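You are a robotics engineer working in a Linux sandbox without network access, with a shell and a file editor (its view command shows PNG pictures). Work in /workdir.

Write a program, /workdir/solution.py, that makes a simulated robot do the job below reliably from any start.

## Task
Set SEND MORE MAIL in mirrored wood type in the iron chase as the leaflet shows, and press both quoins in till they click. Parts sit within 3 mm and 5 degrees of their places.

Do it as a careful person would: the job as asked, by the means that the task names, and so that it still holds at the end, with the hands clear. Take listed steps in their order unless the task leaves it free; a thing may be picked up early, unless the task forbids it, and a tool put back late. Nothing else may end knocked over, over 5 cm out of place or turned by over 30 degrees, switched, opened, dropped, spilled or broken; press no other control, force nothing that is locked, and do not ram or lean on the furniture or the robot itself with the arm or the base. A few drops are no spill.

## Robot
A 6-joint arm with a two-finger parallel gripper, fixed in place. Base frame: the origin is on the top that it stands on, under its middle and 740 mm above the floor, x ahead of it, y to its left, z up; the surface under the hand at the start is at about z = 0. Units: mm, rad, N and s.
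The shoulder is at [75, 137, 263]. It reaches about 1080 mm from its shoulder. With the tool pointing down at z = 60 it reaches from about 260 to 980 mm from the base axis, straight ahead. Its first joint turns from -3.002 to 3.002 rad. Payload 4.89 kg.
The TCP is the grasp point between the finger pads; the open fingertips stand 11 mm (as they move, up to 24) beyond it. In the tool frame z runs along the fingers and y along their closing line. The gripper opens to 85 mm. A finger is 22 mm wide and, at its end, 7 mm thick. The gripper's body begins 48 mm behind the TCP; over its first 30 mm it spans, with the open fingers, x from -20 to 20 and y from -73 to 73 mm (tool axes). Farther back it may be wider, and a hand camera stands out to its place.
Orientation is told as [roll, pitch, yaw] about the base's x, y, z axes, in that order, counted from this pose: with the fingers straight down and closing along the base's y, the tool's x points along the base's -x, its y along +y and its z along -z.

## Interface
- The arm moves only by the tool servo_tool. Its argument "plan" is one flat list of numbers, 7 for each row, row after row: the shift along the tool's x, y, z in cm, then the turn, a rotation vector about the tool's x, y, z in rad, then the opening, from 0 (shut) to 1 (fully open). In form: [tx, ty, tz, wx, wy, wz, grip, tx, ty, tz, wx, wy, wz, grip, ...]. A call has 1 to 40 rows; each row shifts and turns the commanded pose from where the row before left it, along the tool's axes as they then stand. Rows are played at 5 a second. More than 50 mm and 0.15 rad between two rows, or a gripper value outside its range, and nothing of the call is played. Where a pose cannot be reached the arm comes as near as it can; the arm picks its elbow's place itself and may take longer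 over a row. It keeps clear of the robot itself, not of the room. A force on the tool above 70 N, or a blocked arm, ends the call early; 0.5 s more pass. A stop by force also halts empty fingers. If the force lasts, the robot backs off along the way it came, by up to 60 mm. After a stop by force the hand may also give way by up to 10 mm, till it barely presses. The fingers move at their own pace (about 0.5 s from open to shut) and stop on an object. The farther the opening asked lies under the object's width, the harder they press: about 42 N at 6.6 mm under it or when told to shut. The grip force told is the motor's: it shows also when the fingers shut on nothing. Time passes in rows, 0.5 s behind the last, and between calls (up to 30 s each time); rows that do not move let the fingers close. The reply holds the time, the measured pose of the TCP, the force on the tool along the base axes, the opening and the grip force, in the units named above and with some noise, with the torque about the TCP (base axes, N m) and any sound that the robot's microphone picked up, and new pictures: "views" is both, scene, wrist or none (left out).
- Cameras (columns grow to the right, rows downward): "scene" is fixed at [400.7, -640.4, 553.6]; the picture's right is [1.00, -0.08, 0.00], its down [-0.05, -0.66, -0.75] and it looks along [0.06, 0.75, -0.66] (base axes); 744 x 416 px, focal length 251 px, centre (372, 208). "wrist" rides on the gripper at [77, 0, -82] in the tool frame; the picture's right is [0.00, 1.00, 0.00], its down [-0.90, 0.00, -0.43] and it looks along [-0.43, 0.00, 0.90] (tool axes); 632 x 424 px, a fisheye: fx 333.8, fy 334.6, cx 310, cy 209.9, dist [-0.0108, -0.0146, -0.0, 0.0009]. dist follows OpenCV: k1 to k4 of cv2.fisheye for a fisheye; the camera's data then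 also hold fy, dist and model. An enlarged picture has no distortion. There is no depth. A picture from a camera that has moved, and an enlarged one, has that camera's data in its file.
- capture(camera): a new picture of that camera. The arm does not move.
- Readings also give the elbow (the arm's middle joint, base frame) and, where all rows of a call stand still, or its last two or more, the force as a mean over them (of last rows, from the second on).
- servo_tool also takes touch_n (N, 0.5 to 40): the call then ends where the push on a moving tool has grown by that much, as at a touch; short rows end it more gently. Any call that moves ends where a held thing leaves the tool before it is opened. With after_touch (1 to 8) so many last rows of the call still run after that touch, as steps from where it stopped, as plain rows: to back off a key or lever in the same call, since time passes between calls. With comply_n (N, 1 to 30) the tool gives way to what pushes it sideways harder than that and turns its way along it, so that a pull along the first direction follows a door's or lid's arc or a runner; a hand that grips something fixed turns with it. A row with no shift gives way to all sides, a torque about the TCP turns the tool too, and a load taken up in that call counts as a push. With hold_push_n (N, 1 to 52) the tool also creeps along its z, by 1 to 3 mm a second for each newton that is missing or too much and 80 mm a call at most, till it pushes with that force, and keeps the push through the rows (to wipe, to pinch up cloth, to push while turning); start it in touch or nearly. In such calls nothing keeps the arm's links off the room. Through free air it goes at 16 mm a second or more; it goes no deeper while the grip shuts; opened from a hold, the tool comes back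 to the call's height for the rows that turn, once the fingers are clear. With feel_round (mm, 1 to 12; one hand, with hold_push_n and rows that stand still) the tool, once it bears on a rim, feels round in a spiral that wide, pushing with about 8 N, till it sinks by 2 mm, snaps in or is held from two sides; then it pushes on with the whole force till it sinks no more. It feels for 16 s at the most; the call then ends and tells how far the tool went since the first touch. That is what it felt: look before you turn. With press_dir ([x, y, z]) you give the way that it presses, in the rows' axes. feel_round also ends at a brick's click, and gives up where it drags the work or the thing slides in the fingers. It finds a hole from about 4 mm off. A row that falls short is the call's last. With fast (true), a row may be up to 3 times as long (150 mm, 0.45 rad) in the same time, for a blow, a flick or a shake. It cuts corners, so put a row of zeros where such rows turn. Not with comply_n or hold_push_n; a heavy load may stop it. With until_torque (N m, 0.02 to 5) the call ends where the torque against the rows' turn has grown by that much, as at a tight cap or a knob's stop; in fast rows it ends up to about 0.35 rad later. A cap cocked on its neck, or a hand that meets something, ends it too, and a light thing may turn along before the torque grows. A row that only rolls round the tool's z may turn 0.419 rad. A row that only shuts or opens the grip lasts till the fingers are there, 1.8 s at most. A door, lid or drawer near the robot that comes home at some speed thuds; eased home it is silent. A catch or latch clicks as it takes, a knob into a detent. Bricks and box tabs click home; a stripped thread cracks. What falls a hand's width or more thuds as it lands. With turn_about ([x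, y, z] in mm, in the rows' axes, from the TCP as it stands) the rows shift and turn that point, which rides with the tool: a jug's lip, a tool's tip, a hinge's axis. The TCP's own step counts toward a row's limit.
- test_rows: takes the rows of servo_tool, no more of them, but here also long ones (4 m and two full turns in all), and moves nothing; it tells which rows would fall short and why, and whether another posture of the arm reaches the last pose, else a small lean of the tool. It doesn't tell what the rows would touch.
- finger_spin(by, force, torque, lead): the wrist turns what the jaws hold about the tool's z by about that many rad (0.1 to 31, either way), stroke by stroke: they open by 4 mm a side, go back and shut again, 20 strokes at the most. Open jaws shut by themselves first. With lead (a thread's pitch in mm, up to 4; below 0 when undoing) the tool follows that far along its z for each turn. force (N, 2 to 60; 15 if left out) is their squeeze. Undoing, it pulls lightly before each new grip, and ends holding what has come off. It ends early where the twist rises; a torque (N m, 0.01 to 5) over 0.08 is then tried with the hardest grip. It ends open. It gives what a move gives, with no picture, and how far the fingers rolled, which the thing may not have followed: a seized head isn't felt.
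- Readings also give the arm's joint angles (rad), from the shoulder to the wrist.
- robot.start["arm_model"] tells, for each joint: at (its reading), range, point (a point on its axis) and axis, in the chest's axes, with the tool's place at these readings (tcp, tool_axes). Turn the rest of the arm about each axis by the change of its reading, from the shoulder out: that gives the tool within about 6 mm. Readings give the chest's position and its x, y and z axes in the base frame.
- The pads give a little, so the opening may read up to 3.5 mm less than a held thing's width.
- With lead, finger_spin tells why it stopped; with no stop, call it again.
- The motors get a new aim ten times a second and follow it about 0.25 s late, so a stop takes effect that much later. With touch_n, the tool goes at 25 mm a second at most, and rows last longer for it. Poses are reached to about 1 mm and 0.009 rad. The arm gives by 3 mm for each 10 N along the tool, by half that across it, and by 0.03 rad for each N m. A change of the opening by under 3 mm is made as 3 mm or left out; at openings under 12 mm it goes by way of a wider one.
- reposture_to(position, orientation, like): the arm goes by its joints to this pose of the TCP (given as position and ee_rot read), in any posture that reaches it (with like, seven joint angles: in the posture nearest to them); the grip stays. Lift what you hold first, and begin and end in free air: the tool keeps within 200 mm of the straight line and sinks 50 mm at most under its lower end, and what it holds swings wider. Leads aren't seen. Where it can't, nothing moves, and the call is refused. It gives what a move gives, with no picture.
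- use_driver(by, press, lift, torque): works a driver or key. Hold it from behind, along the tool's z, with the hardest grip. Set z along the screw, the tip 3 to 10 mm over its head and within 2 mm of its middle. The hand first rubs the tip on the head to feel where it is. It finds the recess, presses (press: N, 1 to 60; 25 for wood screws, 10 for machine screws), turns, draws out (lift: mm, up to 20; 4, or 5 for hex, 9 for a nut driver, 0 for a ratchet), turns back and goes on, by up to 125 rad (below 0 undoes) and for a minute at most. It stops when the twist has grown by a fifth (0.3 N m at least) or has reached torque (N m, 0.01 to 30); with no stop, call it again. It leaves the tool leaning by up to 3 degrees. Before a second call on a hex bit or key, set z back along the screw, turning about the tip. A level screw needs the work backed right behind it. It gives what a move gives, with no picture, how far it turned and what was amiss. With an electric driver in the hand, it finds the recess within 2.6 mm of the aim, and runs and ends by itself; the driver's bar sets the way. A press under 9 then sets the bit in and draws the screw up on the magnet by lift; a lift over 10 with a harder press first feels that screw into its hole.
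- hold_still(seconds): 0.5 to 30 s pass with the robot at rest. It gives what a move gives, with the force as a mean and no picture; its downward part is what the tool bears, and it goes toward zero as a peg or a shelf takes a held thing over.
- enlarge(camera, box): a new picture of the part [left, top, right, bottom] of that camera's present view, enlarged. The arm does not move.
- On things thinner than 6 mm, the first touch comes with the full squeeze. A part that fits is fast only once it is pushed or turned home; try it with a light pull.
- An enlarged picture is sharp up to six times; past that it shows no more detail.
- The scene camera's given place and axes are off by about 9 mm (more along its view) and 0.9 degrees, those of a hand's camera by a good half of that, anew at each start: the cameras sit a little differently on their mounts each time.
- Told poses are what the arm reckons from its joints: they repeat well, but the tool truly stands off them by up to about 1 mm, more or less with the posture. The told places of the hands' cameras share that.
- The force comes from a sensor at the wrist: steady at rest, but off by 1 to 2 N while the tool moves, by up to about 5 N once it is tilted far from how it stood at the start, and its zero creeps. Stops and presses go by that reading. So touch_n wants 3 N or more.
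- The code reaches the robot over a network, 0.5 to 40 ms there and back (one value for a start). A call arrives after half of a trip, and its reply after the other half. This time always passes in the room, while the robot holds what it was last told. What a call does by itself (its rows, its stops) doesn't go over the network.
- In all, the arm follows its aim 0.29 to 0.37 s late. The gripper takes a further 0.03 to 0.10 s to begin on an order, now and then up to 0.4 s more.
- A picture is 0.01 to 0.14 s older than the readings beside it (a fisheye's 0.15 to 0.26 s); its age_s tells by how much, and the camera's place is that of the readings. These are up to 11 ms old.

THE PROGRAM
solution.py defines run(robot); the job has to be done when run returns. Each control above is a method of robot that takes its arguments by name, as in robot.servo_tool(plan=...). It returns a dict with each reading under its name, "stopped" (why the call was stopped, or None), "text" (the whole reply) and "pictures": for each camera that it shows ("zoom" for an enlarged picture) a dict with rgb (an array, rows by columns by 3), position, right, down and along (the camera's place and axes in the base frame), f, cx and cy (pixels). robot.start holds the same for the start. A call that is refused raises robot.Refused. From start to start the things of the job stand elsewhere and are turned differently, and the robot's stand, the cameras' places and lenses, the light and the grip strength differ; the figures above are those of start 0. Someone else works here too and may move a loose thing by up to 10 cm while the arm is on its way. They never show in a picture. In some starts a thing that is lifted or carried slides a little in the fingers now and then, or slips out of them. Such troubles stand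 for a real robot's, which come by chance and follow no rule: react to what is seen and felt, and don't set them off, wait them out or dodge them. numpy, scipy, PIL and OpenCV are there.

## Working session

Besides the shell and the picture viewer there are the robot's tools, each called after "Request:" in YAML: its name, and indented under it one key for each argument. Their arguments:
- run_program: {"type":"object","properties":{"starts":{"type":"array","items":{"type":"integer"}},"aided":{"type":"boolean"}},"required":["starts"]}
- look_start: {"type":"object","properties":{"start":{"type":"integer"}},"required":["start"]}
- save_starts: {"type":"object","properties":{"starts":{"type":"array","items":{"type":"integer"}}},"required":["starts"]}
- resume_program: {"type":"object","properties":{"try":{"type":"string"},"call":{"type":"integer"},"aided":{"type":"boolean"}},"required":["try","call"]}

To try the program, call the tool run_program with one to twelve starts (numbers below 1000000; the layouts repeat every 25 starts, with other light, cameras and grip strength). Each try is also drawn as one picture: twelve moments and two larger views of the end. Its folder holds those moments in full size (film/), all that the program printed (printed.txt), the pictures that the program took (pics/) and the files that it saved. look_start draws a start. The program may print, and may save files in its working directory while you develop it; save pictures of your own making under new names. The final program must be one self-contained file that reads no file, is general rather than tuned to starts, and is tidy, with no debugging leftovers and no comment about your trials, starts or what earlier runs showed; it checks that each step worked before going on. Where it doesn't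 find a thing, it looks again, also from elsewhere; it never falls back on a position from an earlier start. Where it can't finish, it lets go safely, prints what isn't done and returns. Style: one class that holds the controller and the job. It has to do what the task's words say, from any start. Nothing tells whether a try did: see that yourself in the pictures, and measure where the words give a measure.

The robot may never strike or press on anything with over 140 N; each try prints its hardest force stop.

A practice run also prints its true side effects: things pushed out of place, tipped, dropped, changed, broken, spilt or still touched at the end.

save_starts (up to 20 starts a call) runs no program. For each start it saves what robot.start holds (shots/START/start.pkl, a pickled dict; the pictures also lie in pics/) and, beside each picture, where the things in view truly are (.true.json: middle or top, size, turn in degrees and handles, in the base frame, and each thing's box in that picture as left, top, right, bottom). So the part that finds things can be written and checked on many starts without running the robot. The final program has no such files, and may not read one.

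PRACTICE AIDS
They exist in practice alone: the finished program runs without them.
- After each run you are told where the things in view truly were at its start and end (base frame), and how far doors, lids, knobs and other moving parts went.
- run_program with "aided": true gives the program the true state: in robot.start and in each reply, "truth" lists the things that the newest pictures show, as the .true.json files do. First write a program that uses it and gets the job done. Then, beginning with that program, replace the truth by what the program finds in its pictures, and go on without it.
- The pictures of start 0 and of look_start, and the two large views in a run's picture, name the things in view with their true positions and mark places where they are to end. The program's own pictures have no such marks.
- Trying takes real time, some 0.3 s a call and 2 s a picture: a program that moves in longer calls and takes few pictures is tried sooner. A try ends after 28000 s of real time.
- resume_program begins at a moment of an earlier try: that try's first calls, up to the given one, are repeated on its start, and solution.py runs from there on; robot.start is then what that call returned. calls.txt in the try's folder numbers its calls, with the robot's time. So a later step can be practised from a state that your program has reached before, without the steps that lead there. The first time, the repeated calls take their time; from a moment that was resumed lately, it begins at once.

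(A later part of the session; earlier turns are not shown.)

```bash
cd /workdir && cat src/25_parts.py
```

```text
def describe(name):
    """A kind of part: its blocks (middle, half size, material) about the middle of its body, and its face."""
    face, upper = [], None
    if name in LETTERS:
        width, outlines = LETTERS[name]
        body, material = (width, TYPE_LENGTH, TYPE_BODY), "wood"
        upper = (width - 3, TYPE_LENGTH - 3, TYPE_FACE), "ink"
        face = [np.array(outline.split(), float).reshape(-1, 2) / 2 for outline in outlines.split(",")]
    elif name in BLANKS:
        body, material = BLANKS[name]
    else:
        body, material, upper = QUOIN_BODY, "steel", (QUOIN_KEY, "brass")
    half = np.array(body) / 2
    blocks = [(np.zeros(3), half, material)]
    if upper:
        blocks.append((UP * (half[2] + upper[0][2] / 2), np.array(upper[0]) / 2, upper[1]))
    alike = [np.eye(3)] + [spin(PI)] * (name not in LETTERS or name in "NOI")
    if name in BLANKS:
        alike += [turn([1, 0, 0], PI), turn([0, 1, 0], PI)]
    points = np.concatenate([middle + corners(size) for middle, size, _ in blocks])
    along = np.eye(3)[half.argmax()]
    rings = [corners(half * (1 - along)) + t * half * along for t in np.linspace(-0.8, 0.8, int(half.max() / 6))]
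    outline = np.unique(np.concatenate([points] + rings), axis=0)
    return Record(name=name, half=half, blocks=blocks, face=face, alike=alike, corners=points, outline=outline,
                  radius=np.linalg.norm(points, axis=1).max())


KINDS = {name: describe(name) for name in [*LETTERS, *BLANKS, "quoin"]}

# The ways to lie on a level top: upright, on either long side, on either end, and face down.
RESTS = [np.eye(3), turn([1, 0, 0], PI / 2), turn([1, 0, 0], -PI / 2), turn([0, 1, 0], PI / 2),
         turn([0, 1, 0], -PI / 2), turn([1, 0, 0], PI)]


def lay_out():
    """The slots of the forme in the leaflet's order: the kind of part, and its middle in the chase's frame."""
    slots, top = [], INNER[1]

    def add(name, x, y):
        slots.append(Record(number=len(slots), kind=KINDS[name], centre=np.array([x, y, BED + KINDS[name].half[2]])))

    for names in (LINES[0], ["reglet"], LINES[1], ["reglet"], LINES[2]):
        right = INNER[0]
        for name in names:
            add(name, right - KINDS[name].half[0], top - KINDS[name].half[1])
            right -= 2 * KINDS[name].half[0]
        top -= 2 * KINDS[names[0]].half[1]
    add("side strip", (right - INNER[0]) / 2, INNER[1] - KINDS["side strip"].half[1])
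    add("foot strip", 0.0, top - KINDS["foot strip"].half[1])
    top -= 2 * KINDS["foot strip"].half[1]
    for sign in (1, -1):
        add("quoin", sign * INNER[0] / 2, (top - INNER[1]) / 2)
    return slots


SLOTS = lay_out()
LINE_ENDS = (3, 8, 14)


def flips_needed(kind, up, depth=3):
    """How many quarter turns in the hand bring a part upright, given its axis that points up."""
    if any((alike @ up)[2] > 0.9 for alike in kind.alike):
        return 0
    if depth == 0:
        return 9
    closings = [axis for axis, half in zip(np.eye(3), kind.half) if abs(axis @ up) < 0.5 and half < 30]
    return 1 + min(flips_needed(kind, sign * np.cross(axis, up), depth - 1) for axis in closings for sign in (1, -1))


def usual_rests(kind):
    return {"reglet": RESTS[1:2], "quoin": RESTS[:2]}.get(kind.name, RESTS[:1])


def all_rests(kind):
    return [RESTS[k] for k in ((0, 1, 3) if kind.name in BLANKS else (0, 1, 3, 5) if kind.name == "quoin" else range(6))]


def resting(kind, axes, place, floor):
    """A part that lies above a place on a level floor."""
    return Record(kind=kind, axes=axes, centre=np.r_[place[:2], floor - (kind.corners @ axes[2]).min()])


def moved(part, shift=0.0, rotation=None):
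    return Record(**{**vars(part), "centre": part.centre + shift,
                     "axes": part.axes if rotation is None else rotation @ part.axes})


def levelled(axes):
    """The nearest axes of which one stands upright."""
    up = axes[:, np.abs(axes[2]).argmax()]
    up = up * np.sign(up[2])
    return turn(unit(np.cross(up, UP)), np.arccos(min(up[2], 1.0))) @ axes


def in_hand(part, grip):
    """A part's pose in the frame of the tool that grips it."""
    return Record(kind=part.kind, centre=(part.centre - grip.position) @ grip.axes, axes=grip.axes.T @ grip.part_axes)


def setting_way(kind):
    """How a part is held to be set: the axis that the fingers close along, its width there, the place of
    the fingertips in its frame, and how far short of its slot it is let down."""
    half = kind.half
    clear_of_neighbour = min(0.0, half[0] - PAD_HALF_WIDTH - 2)
    closing, tips, short = {"reglet": (1, (0, 0, 4), 18), "spacer": (1, (clear_of_neighbour, 0, 4), 17),
                            "side strip": (0, (0, -27, 10.5), 10), "foot strip": (1, (0, 0, 11), 12),
                            "quoin": (1, (0, 0, 17), 0)}.get(kind.name, (1, (clear_of_neighbour, 0, 11.5), 11))
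    width = QUOIN_KEY[1] if kind.name == "quoin" else 2 * half[closing]
    return Record(closing=closing, width=width, tips=np.array(tips, float) - half[2] * UP, short=short)


def points_of(part):
    return part.centre + part.kind.corners @ part.axes.T


def outline_of(part):
    return part.centre + part.kind.outline @ part.axes.T


def is_askew(part):
    return getattr(part, "askew", False)


def boxes_of(part):
    return [(part.centre + part.axes @ middle, part.axes, half) for middle, half, _ in part.kind.blocks]


def tint_of(rgb):
    red, green, blue = np.moveaxis(np.log(rgb + 4), -1, 0)
    return np.stack([red - green, green - blue, green], axis=-1)


def table_tint(view, expected):
    """The tint that the table has in this view's light."""
    tints = tint_of(cv2.blur(view.rgb, (5, 5))[::5, ::5][view.free[::5, ::5]])
    off = tints - expected
    near = (np.abs(off) < [0.08, 0.09, 1.0]).all(axis=1) & (off[:, 1] - off[:, 0] > -0.07)
    return np.median(tints[near], axis=0) if near.mean() > 0.1 else expected


def make_canvas(view, centre, size, step, axes=None):
    """A view laid onto a plane, with how well each point of it matches each material, from -1 to 1."""
    axes = np.eye(3) if axes is None else axes
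    span = (np.arange(int(size / step)) - int(size / step) // 2) * step
    rgb, seen = rectify(view, centre + span[:, None] * axes[:, 0] + span[:, None, None] * axes[:, 1])
    tints = tint_of(cv2.GaussianBlur(rgb, (0, 0), 0.8)) - view.tint.astype(np.float32)
    distances = np.stack([np.min([(tints - np.float32(tint)) ** 2 @ np.float32([1, 0.6, 0.004]) for tint in samples], 0)
                          for samples in TINTS.values()]) ** 0.5
    nearest, second = np.partition(distances, 1, axis=0)[:2]
    margins = np.clip((np.where(distances == nearest, second, nearest) - distances) / 0.03, -1, 1)
    matches = dict(zip(TINTS, margins))
    matches["ink"] = np.where(np.maximum(matches["dark"], matches["grey"]) > 0, matches["dark"].clip(0.4), matches["dark"])
    warm = np.max([matches[name] for name in ("wood", "pale", "brass", "dark")], axis=0)
    matches["steel"] = np.maximum(matches["grey"], np.minimum(warm, 0.1))       # bright metal mirrors what is near
    matches["brass"] = np.maximum(matches["brass"], np.minimum(warm, 0.0))
    matches["wood"] = np.maximum(matches["wood"], np.minimum(matches["pale"], 0.0))
    return Record(eye=view.position, corner=centre + span[0] * (axes[:, 0] + axes[:, 1]), axes=axes, step=step,
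                  seen=seen, matches={name: (match * seen).astype(np.float32) for name, match in matches.items()})


def on_canvas(canvas, points):
    """Where points appear on a canvas, as (column, row)."""
    eye, local = (canvas.eye - canvas.corner) @ canvas.axes, (points - canvas.corner) @ canvas.axes
    return (eye[:2] + (local[:, :2] - eye[:2]) * (eye[2] / (eye[2] - local[:, 2:]))) / canvas.step


def paint(canvas, part, tops_only=False):
    """How a part would look on a canvas: a layer for each of its blocks, and the place of their first pixel."""
    kind = part.kind
    outline = on_canvas(canvas, points_of(part))
    first = np.floor(outline.min(axis=0)).astype(int) - 1
    layers = np.zeros((*np.ceil(outline.max(axis=0) - first + 2).astype(int).clip(1, 2000)[::-1], 2), np.uint8)
    eye = (canvas.eye - part.centre) @ part.axes

    def fixed(points):
        return np.rint((on_canvas(canvas, part.centre + points @ part.axes.T) - first) * 16).astype(np.int32)

    for k in sorted(range(len(kind.blocks)), reverse=bool(eye[2] < kind.half[2])):
        middle, half, material = kind.blocks[k]
        points, colour = middle + corners(half), 255.0 * np.eye(2)[k]
        top = points[(points - middle) @ part.axes[2] > 0]
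        if k and kind.face and eye[2] > 0.3 * np.linalg.norm(eye):
            for height in middle[2] + half[2] * np.array([-1, 0, 1]):
                cv2.fillPoly(layers, [fixed(np.c_[loop, np.full(len(loop), height)]) for loop in kind.face],
                             colour, cv2.LINE_AA, 4)
            continue
        if not tops_only:
            faint = 0.06 if material == "steel" else 1.0
            cv2.fillConvexPoly(layers, cv2.convexHull(fixed(points)), faint * colour, cv2.LINE_AA, 4)
        if tops_only or material == "steel":
            cv2.fillConvexPoly(layers, cv2.convexHull(fixed(top)), colour, cv2.LINE_AA, 4)
    return layers.astype(np.float32) / 255, first


def cut_out(image, first, shape):
    """The piece of an image that begins at (column, row), with zeros where it overhangs."""
    shift = np.float32([[1, 0, -first[0]], [0, 1, -first[1]]])
    return cv2.warpAffine(image, shift, shape[1::-1], flags=cv2.INTER_NEAREST)


def silhouette(canvas, part, margin):
    """The places of a canvas that a part covers, with a margin round it."""
    mask = np.zeros(canvas.seen.shape, np.uint8)
    outline = on_canvas(canvas, points_of(part))
    hull = cv2.convexHull(np.rint(np.clip(outline, -5000, 5000)).astype(np.int32))
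    cv2.fillConvexPoly(mask, hull, 1)
    cv2.polylines(mask, [hull], True, 1, 1 + int(2 * margin / canvas.step))
    return mask > 0


def erase(canvas, part):
    """Takes out of a canvas what a known part accounts for."""
    layers, first = paint(canvas, part)
    explained = np.zeros(canvas.seen.shape, bool)
    for k, (_, _, material) in enumerate(part.kind.blocks):
        layer = cv2.dilate(cut_out(np.ascontiguousarray(layers[..., k]), -first, canvas.seen.shape), np.ones((7, 7)))
        explained |= (layer > 0.1) & (canvas.matches[material] > -0.2)
    for match in canvas.matches.values():
        match[explained] = -0.2


def agreement(canvas, part, tops_only=False):
    """The area on which a canvas bears a part out less that on which it does not, and the part's whole area."""
    layers, first = paint(canvas, part, tops_only)
    score = sum(float(np.sum(layers[..., k] * cut_out(canvas.matches[material], first, layers.shape)))
                for k, (_, _, material) in enumerate(part.kind.blocks))
    return score * canvas.step ** 2, float(layers.sum()) * canvas.step ** 2


def seen_area(canvas, part):
    layers, first = paint(canvas, part)
    return float(np.sum(layers.sum(axis=-1) * cut_out(canvas.seen.astype(np.float32), first, layers.shape))) * canvas.step ** 2


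def is_fragment(canvas, part):
    """Whether what looks like a plain part is a piece of something bigger."""
    shifts = [s * half * axis for axis, half in zip(part.axes.T, part.kind.half) for s in (-0.5, 0.5) if abs(axis[2]) < 0.5]
    return part.kind.name in BLANKS and max(agreement(canvas, moved(part, s))[0] for s in shifts) > 0.88 * part.score


def rated(canvases, part, tops_only=False):
    """A part with its score on some canvases, and the share of the best possible score that this is."""
    score, area = np.sum([agreement(canvas, part, tops_only) for canvas in canvases], axis=0)
    return Record(**{**vars(part), "score": score, "quality": score / max(area, 1.0)})


def is_there(part):
    """Whether a part that was rated in the forme is borne out."""
    return part.quality > (0.45 if part.kind.face else 0.2)


def best_of(parts):
    return max(filter(None, parts), key=lambda part: part.score, default=None)


def refine(canvases, part, shifts, pivots, reach=1.6, tops_only=False):
    """The best pose near a part's, shifting it along some directions and turning it about others."""
    part = rated(canvases, part, tops_only)
    for step in reach / 2.0 ** np.arange(int(np.log2(reach / 0.1)) + 1):
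        changes = [(s * step * shift, None) for shift in shifts for s in (1, -1)]
        levers = [np.linalg.norm(np.cross(part.kind.corners, pivot @ part.axes), axis=1).max() for pivot in pivots]
        changes += [(0.0, turn(pivot, s * step / lever)) for pivot, lever in zip(pivots, levers) for s in (1, -1)]
        for _ in range(6):
            before = part
            for change in changes:
                part = best_of([part, rated(canvases, moved(part, *change), tops_only)])
            if part is before:
                break
    return part


def refine_lying(canvas, part, reach=1.6, tops_only=False):
    level = levelled(part.axes).T[np.argsort(np.abs(part.axes[2]))[:2]]
    return refine([canvas], part, level, [UP], reach, tops_only)


def fit_freely(canvases, place, kind, floors):
    """The pose, level or not, that explains canvases seen from several sides best; or None."""
    guesses = [identify(canvas, place, 22.0, floor, [kind], lambda _: [rest])
               for canvas, floor, rest in product(canvases, (floors[0], floors[0] + 12), all_rests(kind))]
    guesses = sorted((rated(canvases, guess) for guess in guesses if guess), key=lambda guess: -guess.score)
    distinct = []
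    for guess in guesses:
        if all(np.trace(guess.axes.T @ other.axes) < 2.9 for other in distinct):
            distinct.append(guess)
    found = best_of(refine(canvases, guess, np.eye(3), guess.axes.T, 6.4) for guess in distinct[:8])
    if found is None:
        return None
    found = refine(canvases, found, found.axes.T, found.axes.T, 3.2)
    level = levelled(found.axes)
    lying = best_of(refine(canvases, resting(kind, level, found.centre, floor), np.eye(3)[:2], [UP]) for floor in floors)
    return lying if lying.quality > found.quality - 0.05 else Record(**vars(found), askew=True)


def identify(canvas, place, reach, floor, kinds, rests):
    """The part that best explains a level canvas within reach of a place, or None."""
    shrink = max(1, round(1.5 / canvas.step))
    coarse = Record(**{**vars(canvas), "step": canvas.step * shrink,
                       "corner": canvas.corner + (shrink - 1) / 2 * canvas.step * np.array([1, 1, 0])})
    matches = {name: cv2.resize(match, None, fx=1 / shrink, fy=1 / shrink, interpolation=cv2.INTER_AREA)
               for name, match in canvas.matches.items()}
    margin, found = int(reach / coarse.step) + 1, []
    near = np.rint(on_canvas(coarse, place[None])[0]).astype(int) - margin - 6
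    amounts = {name: cut_out(match.clip(0), near, (2 * margin + 12,) * 2).sum() * coarse.step ** 2
               for name, match in matches.items()}
    for kind in kinds:
        if amounts["brass" if kind.name == "quoin" else kind.blocks[0][2]] < 12:
            continue
        for rest in rests(kind):
            trials = []
            full_turn = not any(np.allclose(spin(PI) @ rest, rest @ alike) for alike in kind.alike)
            for yaw in np.arange(0, PI * (1 + full_turn), 4.0 / kind.radius):
                part = resting(kind, spin(yaw) @ rest, place, floor)
                layers, first = paint(coarse, part)
                scores = sum(cv2.matchTemplate(cut_out(matches[material], first - margin, tuple(np.add(layers.shape, 2 * margin))),
                                               np.ascontiguousarray(layers[..., k]), cv2.TM_CCORR)
                             for k, (_, _, material) in enumerate(kind.blocks))
                _, score, _, (column, row) = cv2.minMaxLoc(scores)
                nearer = 1 - (part.centre[2] - canvas.corner[2]) / (canvas.eye[2] - canvas.corner[2])
                trials.append((score, moved(part, np.r_[column - margin, row - margin, 0] * coarse.step * nearer)))
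            found.append(max(trials, key=lambda trial: trial[0]))
    finalists = [refine_lying(canvas, part) for _, part in sorted(found, key=lambda trial: -trial[0])[:4]]
    finalists += [refine_lying(canvas, moved(part, rotation=spin(PI))) for part in finalists[:2] if part.kind.face]
    return best_of(finalists)
```

```bash
cd /workdir && cat src/30_class.py
```

```text
class Compositor:
    """Drives the robot, and sets the forme with it."""

    def __init__(self, robot):
        self.robot = robot
        self.reading = robot.start
        self.position, self.axes = self.measured()      # the pose that the arm was last told
        self.opening = FULL_OPENING                     # the opening that the fingers were last told
        self.mount = np.zeros(6)                        # how the hand camera sits off its given place
        self.wariness = 7.0                             # the room that the arm's links are given
        self.table = 0.0
        self.chase = None
        self.stands = []
        self.tint = None                                # the table's tint
        self.lens = None                                # the hand camera's data, in the tool's frame
        self.loose = []                                 # the parts that are known to lie about
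        self.forme = {}                                 # the parts that are set, by the number of their slot
        self.held = None                                # the part in the hand, in the tool's frame
        self.locked = set()                             # the slots whose quoins have clicked home
        self.clicks = 0                                 # how many clicks have been heard
        self.lost = None                                # a part that has gone astray, as it was last known
        self.shunned = []                               # places where a part could not be laid down
        self.spread = []                                # places where parts have lain on the table
        self.random = np.random.default_rng(0)

    # ------------------------------------------------------------------ moving

    def measured(self):
        axes = Rotation.from_euler("xyz", self.reading["ee_rot"]).as_matrix() @ TOOL_DOWN
        return np.array(self.reading["position"], float), axes

    def rows(self, positions, axes):
        """The plan rows that lead from the present pose through the given ones."""
        from_positions = np.concatenate([[self.position], positions[:-1]])
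        from_axes = np.concatenate([[self.axes], axes[:-1]])
        shifts = np.einsum("nji,nj->ni", from_axes, positions - from_positions) / 10
        turns = turn_vector(from_axes.transpose(0, 2, 1) @ axes)
        return np.column_stack([shifts, turns, np.full(len(shifts), self.opening / FULL_OPENING)])

    def play(self, positions, axes, **options):
        """Moves through the poses. Returns why the arm stopped early, or None."""
        while len(positions):
            lead, lead_axes = line((self.position, self.axes), (positions[0], axes[0]), 45.0, 0.14)
            leg, positions = np.split(np.concatenate([lead, positions[1:]]), [40])
            leg_axes, axes = np.split(np.concatenate([lead_axes, axes[1:]]), [40])
            self.reading = self.robot.servo_tool(plan=self.rows(leg, leg_axes).ravel().tolist(), **options)
            position, measured_axes = self.measured()
            self.clicks += bool(re.search(r"heard:.*(snap|click)", self.reading["text"]))
            stopped = self.reading["stopped"]
            if "leant on" in self.reading["text"] and leg[-1, 2] < self.position[2] + 1:
                self.wariness = min(self.wariness + 6, 25)
                stopped = "a link of the arm touched something"
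            if not stopped:
                error, twist = position - leg[-1], turn_vector(measured_axes @ leg_axes[-1].T)
                trust = 1.0 if np.linalg.norm(error) > 1.6 else 0.3 * (np.linalg.norm(leg[-1] - self.position) > 12)
                self.position = leg[-1] + trust * error
                self.axes = measured_axes if np.linalg.norm(twist) > 0.014 else leg_axes[-1]
            elif "row's line" in stopped and np.allclose(leg_axes, self.axes):
                way = unit(leg[-1] - self.position)
                self.position = self.position + way * dot(position - self.position, way)
                return stopped
            else:
                self.position, self.axes = position, measured_axes
                return stopped
        return None

    def move(self, position, axes=None, step=40.0, **options):
        """Goes in a straight line. Returns why the arm stopped early, or None."""
        end = (position, self.axes if axes is None else axes)
        return self.play(*line((self.position, self.axes), end, step), **options)

    def rest(self, rows=1):
        return self.play(np.tile(self.position, (rows, 1)), np.tile(self.axes, (rows, 1, 1)))

    def touch(self, shift, force=3.0):
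        """Goes slowly by the shift till something is felt. Returns whether it was."""
        return self.move(self.position + shift, step=2.0, touch_n=force) is not None

    def set_opening(self, opening):
        if opening != self.opening:
            self.opening = opening
            self.rest()

    # ------------------------------------------------------------------ keeping clear

    def in_chase(self, x, y, z):
        return self.chase.centre + self.chase.axes @ [x, y, z]

    def local(self, points):
        return (points - self.chase.centre) @ self.chase.axes

    def stand_distance(self, points):
        """Distance from points to the leaflet stands; till they are found, to wherever they might be."""
        if not self.stands:
            return points[..., 2] - STAND_HEIGHT + 200 * (np.hypot(points[..., 0], points[..., 1]) < 260)
        return np.min([stand_distance(points, stand) for stand in self.stands], axis=0)

    def fixtures(self):
        """Boxes (centre, axes, half size) for the robot's foot plate and the chase."""
        boxes = [ROBOT_FOOT]
        if self.chase is not None:
            boxes.append((self.chase.centre, self.chase.axes, np.r_[PLATE, BED]))
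            for axis, sign in product((0, 1), (-1, 1)):
                centre, half = np.zeros(3), np.r_[OUTER, RIM]
                centre[axis], half[axis] = sign * (OUTER + INNER)[axis] / 2, (OUTER - INNER)[axis] / 2
                boxes.append((self.in_chase(*centre), self.chase.axes, half))
        return boxes

    def known(self):
        return self.loose + list(self.forme.values())

    def obstacles(self, but=None):
        return self.fixtures() + [box for part in self.known() if part is not but for box in boxes_of(part)]

    def slack(self, positions, axes, opening=None, laden=True, but=None):
        """For each pose, the room that the arm, the hand and what it holds have to spare."""
        fingers, body = hand_balls(self.opening if opening is None else opening)
        balls = [fingers + [0, 0, 0, 0.5], body + [0, 0, 0, 3]]
        if laden and self.held is not None:
            balls.append(np.c_[outline_of(self.held), np.full(len(self.held.kind.outline), 2.0)])
        balls = np.concatenate(balls)
        links, link_radii, works = arm_balls(positions, axes)
        centres = np.concatenate([positions[:, None] + balls[:, :3] @ axes.transpose(0, 2, 1), links], axis=1)
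        radii = np.r_[balls[:, 3], link_radii + self.wariness]
        gap = np.minimum(centres[..., 2] - self.table, self.stand_distance(centres) - 3)
        low = centres[..., 2] - radii < 160
        points, nearest = centres[low], gap[low]
        for centre, box_axes, half in self.obstacles(but):
            near = np.abs(points - centre).max(axis=1) < np.linalg.norm(half) + 90
            nearest[near] = np.minimum(nearest[near], box_distance(points[near], centre, box_axes, half))
        gap[low] = nearest
        return np.where(works, (gap - radii).min(axis=1), -100.0)

    def route(self, start, end):
        """Poses that lead from one pose to another with room to spare, or None."""
        def is_clear(positions, axes):
            away = np.minimum(*(np.linalg.norm(positions - pose[0], axis=1) for pose in (start, end)))
            return (self.slack(positions, axes) >= np.maximum(needed, np.minimum(needed + away / 8, 2.0))).all()

        needed = min(10.0, self.slack(*stack([start, end])).min() - 0.5)
        lowest = max(start[0][2], end[0][2])
        for attempt in range(400):
            height = lowest + (0, 25, 60, 130, 220, 330)[attempt % 6] * (1 - lowest / 520)
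            stops = [start] + [(np.r_[p[:2], height], a) for p, a in (start, end)] + [end]
            if attempt >= 3 and attempt not in (9, 10, 11):
                spread = self.random.normal(size=(2, 3)) * [1, 1, 0.3] * min(60 + 3 * attempt, 220)
                angles = np.linspace(posture(*start).angles, posture(*end).angles, 5)[[1, 3]]
                angles[:, 1:3] *= self.random.random()
                places = np.linspace(stops[1][0], stops[2][0], 5)[[1, 3]] + spread
                stops[2:2] = zip(places, axes_at(angles))
                if attempt % 4 == 0:
                    stops = stops[:1] + stops[2:4] + stops[5:]
            legs = [sweep(a, b) for a, b in zip(stops, stops[1:])]
            positions, axes = (np.concatenate(column) for column in zip(*legs))
            if is_clear(positions, axes) and is_clear(*halfway(positions, axes)):
                return positions, axes
        return None

    def travel_to_any(self, poses):
        """Goes to the first of the poses to which there is a clear way, and rests there. Returns whether it did."""
        for pose in poses[:4]:
            path = self.route((self.position, self.axes), pose)
            if path is not None:
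                stopped = self.play(*(np.concatenate([column, column[-1:], column[-1:]]) for column in path))
                if stopped:
                    raise RuntimeError("the arm was stopped on its way: " + stopped)
                return True
        return False

    def travel(self, position, axes):
        if not self.travel_to_any([(position, axes)]):
            raise RuntimeError("there is no clear way for the arm")
```

```bash
cd /workdir && cat src/40_survey.py
```

```text
    # ------------------------------------------------------------------ looking

    def view_from(self, picture, on_hand=True):
        told = Rotation.from_matrix(np.array([picture["right"], picture["down"], picture["along"]]).T).as_matrix()
        view = Record(rgb=picture["rgb"].astype(np.float32), told=(np.array(picture["position"], float), told),
                      fx=picture["f"], fy=picture.get("fy", picture["f"]), cx=picture["cx"], cy=picture["cy"],
                      dist=picture.get("dist"), free=np.ones(picture["rgb"].shape[:2], bool))
        view = remounted(view, self.mount * on_hand)
        if on_hand:
            position, axes = self.measured()
            view.free = clear_of_hand(view, position, axes, self.reading["opening"])
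            if view.dist is not None:
                self.lens = Record(**{**vars(view), "told": ((view.told[0] - position) @ axes, axes.T @ told)})
        if self.tint is not None:
            view.tint = table_tint(view, self.tint)
        return view

    def look(self):
        return self.view_from(self.robot.capture(camera="wrist")["pictures"]["wrist"])

    def zoom(self, points, margin):
        """An enlarged view from the hand camera of some points and a margin round them."""
        position, axes = self.measured()
        lens = remounted(self.lens, self.mount)
        ring = margin * heading(np.arange(8) * PI / 4)
        pixels = project(lens, ((points[:, None] + ring).reshape(-1, 3) - position) @ axes)
        shape = np.array(lens.free.shape[::-1])
        size = np.clip(np.ptp(pixels, axis=0).max(), 70, shape).astype(int)
        corner = np.clip((pixels.min(axis=0) + pixels.max(axis=0) - size) / 2, 0, shape - size).astype(int)
        reply = self.robot.enlarge(camera="wrist", box=[*corner.tolist(), *(corner + size).tolist()])
        return self.view_from(reply["pictures"]["zoom"])

    def in_sight(self, eyes, points):
        """Whether the lines from eyes to points pass the leaflet stands and the robot's foot."""
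        steps = np.linspace(0.03, 1, 16)[:, None]
        samples = points[..., None, :] + steps * (eyes - points)[..., None, :]
        return np.minimum(self.stand_distance(samples), box_distance(samples, *ROBOT_FOOT)).min(axis=-1) > 5

    def vantages(self, target, distance, way=-UP):
        """Poses from which the hand camera sees a target, those that look the given way and lie near first."""
        grid = np.array(list(product((-0.75, -0.5, -0.25, 0, 0.25, 0.5, 0.75, 1.0), (-0.6, -0.3, 0, 0.3, 0.6),
                                     np.linspace(-2.6, 2.6, 14))))
        base = posture(unit(target * [1, 1, 0]) * max(np.linalg.norm(target), 400), TOOL_DOWN).angles[0]
        axes = axes_at(np.column_stack([np.full(len(grid), base), grid]))
        sight = axes @ [-np.sin(CAMERA_TILT - 0.2), 0, np.cos(CAMERA_TILT - 0.2)]
        eyes = target - distance * sight
        positions = eyes - axes @ CAMERA_PLACE
        good = (self.slack(positions, axes) > 12) & self.in_sight(eyes, np.broadcast_to(target, eyes.shape))
        effort = np.abs(posture(positions, axes).angles - posture(self.position, self.axes).angles).sum(axis=1)
        cost = np.arccos(np.clip(sight @ way, -1, 1)) + 0.05 * effort + 0.1 * np.abs(grid[:, :2]).sum(axis=1)
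        return [(positions[k], axes[k]) for k in np.argsort(cost) if good[k]]

    # ------------------------------------------------------------------ finding the chase and the leaflet

    def find_chase(self):
        """Looks for the chase from afar, and makes sure of it from above. Returns that view."""
        pictures = self.robot.start["pictures"]
        views = [self.view_from(pictures["scene"], on_hand=False), self.view_from(pictures["wrist"])]
        self.move(np.r_[self.position[:2], max(self.position[2], SURVEY_HEIGHT)])
        for bearing in (0.0, -0.8, 0.8, -1.5, 1.5, 0.0):
            guesses = [guess for view in views
                       for guess in chase_candidates(view, (350, 0), 2000, 4, np.arange(0, PI, PI / 30))[:2]]
            for score, centre, yaw in sorted(guesses, key=lambda guess: -guess[0]):
                if score < 0.1 or not 280 < np.linalg.norm(centre) < 1000:
                    continue
                view = self.look_from_above(centre)
                for _, centre, yaw in chase_candidates(view, centre, 440, 2, yaw + np.linspace(-0.3, 0.3, 13))[:1]:
                    match = match_chase(view, Record(centre=centre, axes=spin(yaw)))
                    if match.score > 0.6:
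                        self.chase = Record(centre=match.centre * [1, 1, 0], axes=match.axes)
                        return view
            views = [self.look_from_above(620 * heading(bearing))]
        raise RuntimeError("the chase was not found")

    def look_from_above(self, centre):
        """A view of a place on the table, from above anything that stands there."""
        radius = np.clip(np.linalg.norm(centre[:2]), 400, 720)
        self.travel(radius * unit(centre * [1, 1, 0]) + SURVEY_HEIGHT * UP, tool_axes(-centre))
        return self.look()

    def find_leaflet(self, view):
        """Finds the leaflet, and turns the chase's frame so that its y points there."""
        views = [view]
        poses = list(product(np.arange(-120, 121, 8), np.arange(112, 250, 6),
                             np.add.outer([0, PI], np.arange(-0.3, 0.31, 0.03)).ravel()))
        for attempt in range(4):
            behind = fit_stand(views, self.chase, poses)[1].axes[:, 1] * (-1) ** (attempt // 2)
            position = self.chase.centre + (220 - 60 * (attempt % 2)) * behind + 520 * UP
            position[:2] *= np.clip(np.linalg.norm(position[:2]), 380, 700) / np.linalg.norm(position[:2])
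            choices = np.array([tool_axes(spin(angle) @ -behind) for angle in (0, 0.5, -0.5, 1, -1)])
            self.travel(position, choices[self.slack(np.tile(position, (5, 1)), choices).clip(max=20).argmax()])
            views.append(self.look())
            score, stand = fit_stand(views[-2:], self.chase, poses)
            if score > 0.3:
                if dot(stand.centre - self.chase.centre, self.chase.axes[:, 1]) < 0:
                    self.chase.axes = self.chase.axes @ spin(PI)
                self.stands = [stand, self.rear_stand()]
                return
        raise RuntimeError("the leaflet was not found")

    def rear_stand(self):
        return Record(centre=self.in_chase(0, REAR_STAND_FOOT, 0), axes=self.chase.axes @ spin(PI))

    def look_at_stand(self, stand):
        """Corrects a stand's place from views of its face. Returns whether it was found."""
        poses = list(product(np.arange(-80, 81, 8), np.arange(-60, 61, 6), np.arange(-0.15, 0.16, 0.03)))
        outline = stand.centre + corners([STAND_HALF_WIDTH, 0, 0]) @ stand.axes.T
        outline[::2] += stand.axes @ [0, STAND_LEAN, STAND_HEIGHT]
        lens = remounted(self.lens, self.mount)
        for distance in (480, 420, 540):
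            choices = self.vantages(stand.centre + stand.axes @ [0, 30, 100], distance)
            choices = [(position, axes) for position, axes in choices
                       if dot(position + axes @ CAMERA_PLACE - stand.centre, stand.axes[:, 1]) < 100
                       and is_seen(lens, project(lens, (outline - position) @ axes)).all()]
            if self.travel_to_any(choices):
                score, found = fit_stand([self.look()], stand, poses)
                if score > 0.5:
                    stand.centre, stand.axes = found.centre, found.axes
                    return True
        return False

    def slide_stand(self, stand, distance):
        """Takes a stand by its top edge and slides it along that edge."""
        along, slope = stand.axes[:, 0], stand.axes @ STAND_SLOPE
        edge = stand.centre + stand.axes @ [0, STAND_LEAN, STAND_HEIGHT]
        self.opening = 45.0
        choices = [(edge + aside * along + HOVER * slope, np.column_stack([x, np.cross(x, slope), -slope]))
                   for aside, x in product((0, 50, -50, 100, -100), (along, -along))]
        if not self.travel_to_any([(position, axes) for position, axes in choices if self.slack(
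                position + np.outer([0, distance], along), np.array([axes, axes])).min() > 5]):
            raise RuntimeError("the top of a leaflet stand cannot be reached")
        if not self.move(self.position - (HOVER - 4) * slope, step=5.0, touch_n=4.0):
            self.set_opening(0.0)
            self.rest(2)
            start = self.measured()[0]
            self.move(self.position + distance * along, step=4.0, touch_n=20.0)
            stand.centre = stand.centre + dot(self.measured()[0] - start, along) * along
            self.set_opening(45.0)
        self.move(self.position + HOVER * slope, step=15.0)

    def shoulder_room(self, stand, distance=0.0):
        """The room that a stand, slid by some distance, leaves the shoulder wherever the hand may have to go."""
        base = posture(self.chase.centre, TOOL_DOWN).angles[0]
        housing = SHOULDER + HOUSING_ASIDE * heading(base + PI / 2 + np.linspace(-1.4, 0.6, 60))
        return stand_distance(housing - distance * stand.axes[:, 0], stand).min() - HOUSING_RADIUS

    def make_room(self):
        """Slides the stands aside where the arm's shoulder would push them."""
        for stand in self.stands:
            if self.shoulder_room(stand) > 40 and stand is not self.stands[0] or not self.look_at_stand(stand):
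                continue
            stand.home = stand.centre
            for _ in range(3):
                if self.shoulder_room(stand) > 10:
                    break
                self.slide_stand(stand, min((distance for distance in range(-90, 91, 2)
                                             if self.shoulder_room(stand, distance) > 16), key=abs))
                self.look_at_stand(stand)

    def put_stands_back(self):
        for stand in self.stands:
            for _ in range(2):
                distance = dot(getattr(stand, "home", stand.centre) - stand.centre, stand.axes[:, 0])
                if abs(distance) > 15:
                    self.slide_stand(stand, distance)
                    self.look_at_stand(stand)

    def calibrate(self):
        """Finds the chase's exact place by touch, and the camera's mount from views of the chase."""
        base = posture(self.chase.centre, TOOL_DOWN).angles[0]
        leans = [(0, 0), (0.45, 0), (0, -0.4), (0, 0), (0, 0.4), (-0.4, 0), (0, 0)]
        self.opening = 0.0
        views, matches = [], []
        for lean, roll in zip(leans, np.linspace(-2.4, 2.4, 7)):
            axes = axes_at(np.r_[base, lean, roll])
            sight = axes @ [-np.sin(CAMERA_TILT - 0.2), 0, np.cos(CAMERA_TILT - 0.2)]
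            places = self.chase.centre - np.outer([230, 270, 320, 380], sight) - axes @ CAMERA_PLACE
            for place in places[self.slack(places, np.tile(axes, (4, 1, 1))) > 25][:1]:
                self.travel(place, axes)
                view = self.zoom(self.in_chase(0, 0, BED) + corners(np.r_[OUTER, 10]) @ self.chase.axes.T, 20)
                match = match_chase(view, self.chase)
                if match.score > 0.55:
                    views.append(view)
                    matches.append(match)
        if len(views) < 3:
            raise RuntimeError("the chase was not seen well enough")
        _, self.chase, _ = fit_mount(views, matches, self.chase, trust=0.001)
        self.feel_chase()
        self.stands[1] = self.rear_stand()
        self.mount, _, misfit = fit_mount(views, matches, self.chase, trust=3.0)
        if misfit > 1.0:
            raise RuntimeError("the camera and the fingers disagree about the chase")

    def feel_chase(self):
        """Corrects the chase's place by touching its bed and its walls."""
        axes = self.hand_across_lines()
        self.travel(self.in_chase(0, -30, BED + 38), axes)
        if not self.touch(-26 * UP):
            raise RuntimeError("the chase's bed was not felt")
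        self.table = self.chase.centre[2] = self.reading["position"][2] - tip_reach(0) - BED
        felt = []
        for x, y, way in ((50, -72, (1, 0)), (-50, -72, (-1, 0)), (0, -72, (0, -1)),
                          (50, 68, (1, 0)), (-50, 68, (-1, 0)), (0, 72, (0, 1))):
            way = self.chase.axes[:, :2] @ way
            self.move(self.in_chase(x, y, BED + 28))
            if not self.touch(13 * way):
                raise RuntimeError("a wall of the chase was not felt")
            felt.append(dot(self.measured()[0] - self.chase.centre, way))
            self.move(self.position - 4 * way)
        self.move(self.position + 60 * UP)
        near, far = (felt[0] - felt[1]) / 2, (felt[3] - felt[4]) / 2
        self.chase = Record(centre=self.in_chase((near + far) / 2, (felt[5] - felt[2]) / 2, 0),
                            axes=self.chase.axes @ spin((near - far) / 140))

    def hand_across_lines(self):
        """The upright hand that closes across the lines of type and has most room at the head of the chase."""
        choices = np.array([tool_axes(sign * self.chase.axes[:, 0]) for sign in (1, -1)])
        places = np.tile(self.in_chase(0, 75, 60), (2, 1))
        room = self.slack(places, choices, 0.0).clip(max=10)
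        return choices[np.argmax(room - np.abs(posture(places, choices).angles[:, 3]))]

    def survey(self):
        """Finds the chase, the leaflet and the parts."""
        above = self.find_chase()
        self.find_leaflet(above)
        self.calibrate()
        self.make_room()
        angles = np.linspace(PI, 2 * PI, 60)
        ring = self.chase.centre + np.concatenate([r * heading(angles) for r in (150, 180, 210)]) @ self.chase.axes.T
        pixels = project(above, ring)
        self.tint = np.median(tint_of(sample(cv2.blur(above.rgb, (5, 5)), pixels[is_seen(above, pixels)])), axis=0)
        for view in self.table_views(self.chase.centre):
            for place, half in self.patches(view):
                self.examine(place, half)
            if not self.missing():
                return

    # ------------------------------------------------------------------ finding the parts

    def missing(self):
        """The kinds of which fewer parts are known than the forme takes."""
        known = Counter(part.kind.name for part in self.known())
        return [KINDS[name] for name in Counter(slot.kind.name for slot in SLOTS) - known]

    def table_views(self, around):
        """Looks over the table view by view, beginning round a place."""
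        spots = level_grid(self.in_chase(0, -20, 15), yaw_of(self.chase.axes), (1450, 900), 50).reshape(-1, 3)
        radius = np.linalg.norm(spots, axis=1)
        spots = spots[(radius > 190) & (radius < 1220) & (self.stand_distance(spots) > 15)]
        worth = np.exp(-np.linalg.norm(spots - around, axis=1) / 200)
        nearness = np.exp(-(np.linalg.norm(spots[:, None] - spots, axis=-1) / 200) ** 2)
        self.opening = FULL_OPENING
        for _ in range(24):
            if worth.max() < 0.015:
                return
            target = np.argmax(np.where(worth > 0, nearness @ worth, 0))
            worth[nearness[target] > 0.9] = 0
            if self.travel_to_any(self.vantages(spots[target], 430)):
                view = self.look()
                yield view
                patches = spots[:, None] + 55 * heading(np.arange(4) * PI / 2)
                steep = np.linalg.norm((spots - view.position)[:, :2], axis=1) < 0.95 * view.position[2]
                worth[is_seen(view, project(view, patches)).all(axis=1) & steep
                      & self.in_sight(np.broadcast_to(view.position, spots.shape), spots)] = 0

    def shows(self, view, part):
        """Whether a view holds the whole of a part."""
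        points = outline_of(part) + 4 * np.sign(part.kind.outline) * (np.abs(part.axes[2]) < 0.7) @ part.axes.T
        eyes = np.broadcast_to(view.position, points.shape)
        return is_seen(view, project(view, points)).all() and self.in_sight(eyes, points + 8 * UP).all()

    def patches(self, view):
        """Forgets the loose parts that a view shows to be gone. Returns the middles and half sizes of the
        coloured patches in it that no known part accounts for."""
        height = view.position[2] - self.table
        canvas = make_canvas(view, np.r_[view.position[:2], self.table + 10], 2.8 * height, max(1.0, height / 240))
        coloured = np.max([canvas.matches[name] for name in ("wood", "pale", "red", "brass", "dark")], axis=0) > 0
        for part in self.loose:
            if self.shows(view, part) and np.linalg.norm((part.centre - view.position)[:2]) < 1.1 * height:
                covered = silhouette(canvas, part, 0)
                if (coloured & covered).sum() < (0.08 if part.kind.name == "quoin" else 0.4) * covered.sum():
                    self.forget(part)
        new = coloured & self.searchable(canvas)
        for part in self.known():
            new &= ~silhouette(canvas, part, 3 + height / 120)
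        new = cv2.morphologyEx(new.astype(np.uint8), cv2.MORPH_OPEN, np.ones((int(5 / canvas.step),) * 2))
        blobs = cv2.connectedComponentsWithStats(new)[2][1:]
        blobs = blobs[(blobs[:, 4] * canvas.step ** 2 > 70) & (blobs[:, 4] * canvas.step ** 2 < 9000)]
        firsts, sizes = (np.c_[blobs[:, k:k + 2], np.zeros(len(blobs))] * canvas.step for k in (0, 2))
        return list(zip(canvas.corner + firsts + sizes / 2, sizes / 2))

    def searchable(self, canvas):
        """The places of a canvas where parts may lie: on the table and not behind the leaflet."""
        span = (np.arange(len(canvas.seen)) * canvas.step)[4::8]
        points = canvas.corner + span[:, None] * [1, 0, 0] + span[:, None, None] * np.array([0, 1, 0])
        local = self.local(points)
        clear = self.in_sight(np.broadcast_to(canvas.eye, points.shape), points + 8 * UP)
        clear &= (local[..., 1] < 420) & (np.linalg.norm(local, axis=-1) < 680)
        clear &= np.linalg.norm((points - canvas.eye)[..., :2], axis=-1) < 1.4 * canvas.eye[2]
        in_chase = (np.abs(local[..., :2]) < PLATE + 12).all(axis=-1)
        clear, in_chase = (cv2.resize(mask.astype(np.uint8), canvas.seen.shape) > 0 for mask in (clear, in_chase))
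        top = ((canvas.matches["table"] > 0.3) | in_chase) & clear
        _, labels, blobs, _ = cv2.connectedComponentsWithStats(cv2.erode(top.astype(np.uint8), np.ones((5, 5))))
        table = np.zeros(top.shape, np.uint8)
        if len(blobs) > 1:
            largest = labels == 1 + blobs[1:, 4].argmax()
            cv2.fillConvexPoly(table, cv2.convexHull(cv2.findNonZero(largest.astype(np.uint8))), 1)
        return clear & (table > 0) & ~(in_chase & (canvas.matches["dark"] > 0) & (canvas.matches["grey"] > -1))

    def close_up(self, place, reach):
        """An enlarged view round a place, and its canvas without the parts that are known."""
        view = self.zoom(place + corners([reach, reach, 0]), 32)
        canvas = make_canvas(view, place, 2 * reach + 90, FINE_STEP)
        near = [part for part in self.known() if np.linalg.norm(part.centre - place) < part.kind.radius + reach + 60]
        for part, found in [(part, refine_lying(canvas, part, 0.8)) for part in near]:
            if found.score > 0.4 * seen_area(canvas, found):
                erase(canvas, found)
        return view, canvas

    def floor_at(self, place):
        return self.table + BED * (np.abs(self.local(place)[:2]) < OUTER).all()

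    def examine(self, place, half):
        """Identifies the parts that lie in a patch of the table as they were laid out."""
        view, canvas = self.close_up(place, half.max())
        for _ in range(3):
            part = identify(canvas, place, max(18.0, half.max() - 8), self.floor_at(place), KINDS.values(), usual_rests)
            if part is None or part.quality < 0.5:
                return
            if self.shows(view, part) and not is_fragment(canvas, part):
                self.note(part)
            erase(canvas, part)

    def look_for(self, kind, around):
        """Searches for a part that may lie any way up, beginning round a place."""
        studied = []
        for view in self.table_views(around):
            guesses = []
            for place, half in [(np.r_[around[:2], self.table + 10], np.full(3, 40.0))] * (not studied) + self.patches(view):
                _, canvas = self.close_up(place, half.max())
                guess, other = (identify(canvas, place, max(18.0, half.max() - 8), self.floor_at(place), *choices)
                                for choices in (([kind], all_rests), (KINDS.values(), usual_rests)))
                if other and other.kind is not kind and other.quality > 0.7 and best_of([guess, other]) is other:
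                    if not is_fragment(canvas, other):
                        self.note(other)
                elif guess and guess.quality > 0.25 and not is_fragment(canvas, guess):
                    guesses.append(guess)
            for guess in sorted(guesses, key=lambda guess: -guess.score)[:3]:
                if all(np.linalg.norm(guess.centre - place) > 20 for place in studied):
                    studied.append(guess.centre)
                    if self.study(guess):
                        return
            studied.append(np.full(3, np.inf))

    def study(self, guess):
        """Finds how a part lies from views from three sides. Returns whether it is there."""
        place, radius, canvases = np.r_[guess.centre[:2], self.table + 14], guess.kind.radius, []
        for side in heading(yaw_of(self.chase.axes) + np.radians([90, 210, 330])):
            if self.travel_to_any(self.vantages(place, 190 + radius, unit(0.5 * side - UP))):
                canvases.append(self.close_up(place, radius)[1])
        part = fit_freely(canvases, place, guess.kind, [self.floor_at(place)]) if len(canvases) > 1 else None
        self.on_study(canvases, guess, part)
        if part is not None and part.quality > 0.35:
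            self.note(part)
            return True
        return False

    def on_study(self, *arguments):
        pass

    def forget(self, part):
        self.loose = [other for other in self.loose if other is not part]

    def note(self, part):
        """Takes a part into the list of loose ones, in place of any that it overlaps."""
        inner = part.centre + 0.7 * np.vstack([part.kind.outline, np.zeros(3)]) @ part.axes.T
        self.loose = [other for other in self.loose if box_distance(inner, *boxes_of(other)[0]).min() > 0] + [part]
        self.spread.append(part.centre[:2])

    def lose(self, part, reason):
        """Gives up what is known of a part, so that it is looked for anew."""
        self.forget(part)
        self.lost = part
        raise RuntimeError(f"the {part.kind.name} {reason}")

    def look_again(self, part):
        """The part as it lies now, seen from close by."""
        canvas = make_canvas(self.zoom(points_of(part), 14), part.centre, 2 * part.kind.radius + 70, FINE_STEP)
        found = refine_lying(canvas, part, reach=3.2)
        if part.kind.face and part.axes[2, 2] > 0.9 and len(part.kind.alike) == 1:
            found = best_of([found, refine_lying(canvas, moved(found, rotation=spin(PI)), 0.8)])
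        if found.score < 0.35 * seen_area(canvas, found) or np.linalg.norm(found.centre - part.centre) > 12:
            self.lose(part, "is no longer where it was")
        self.forget(part)
        self.note(found)
        return found
```

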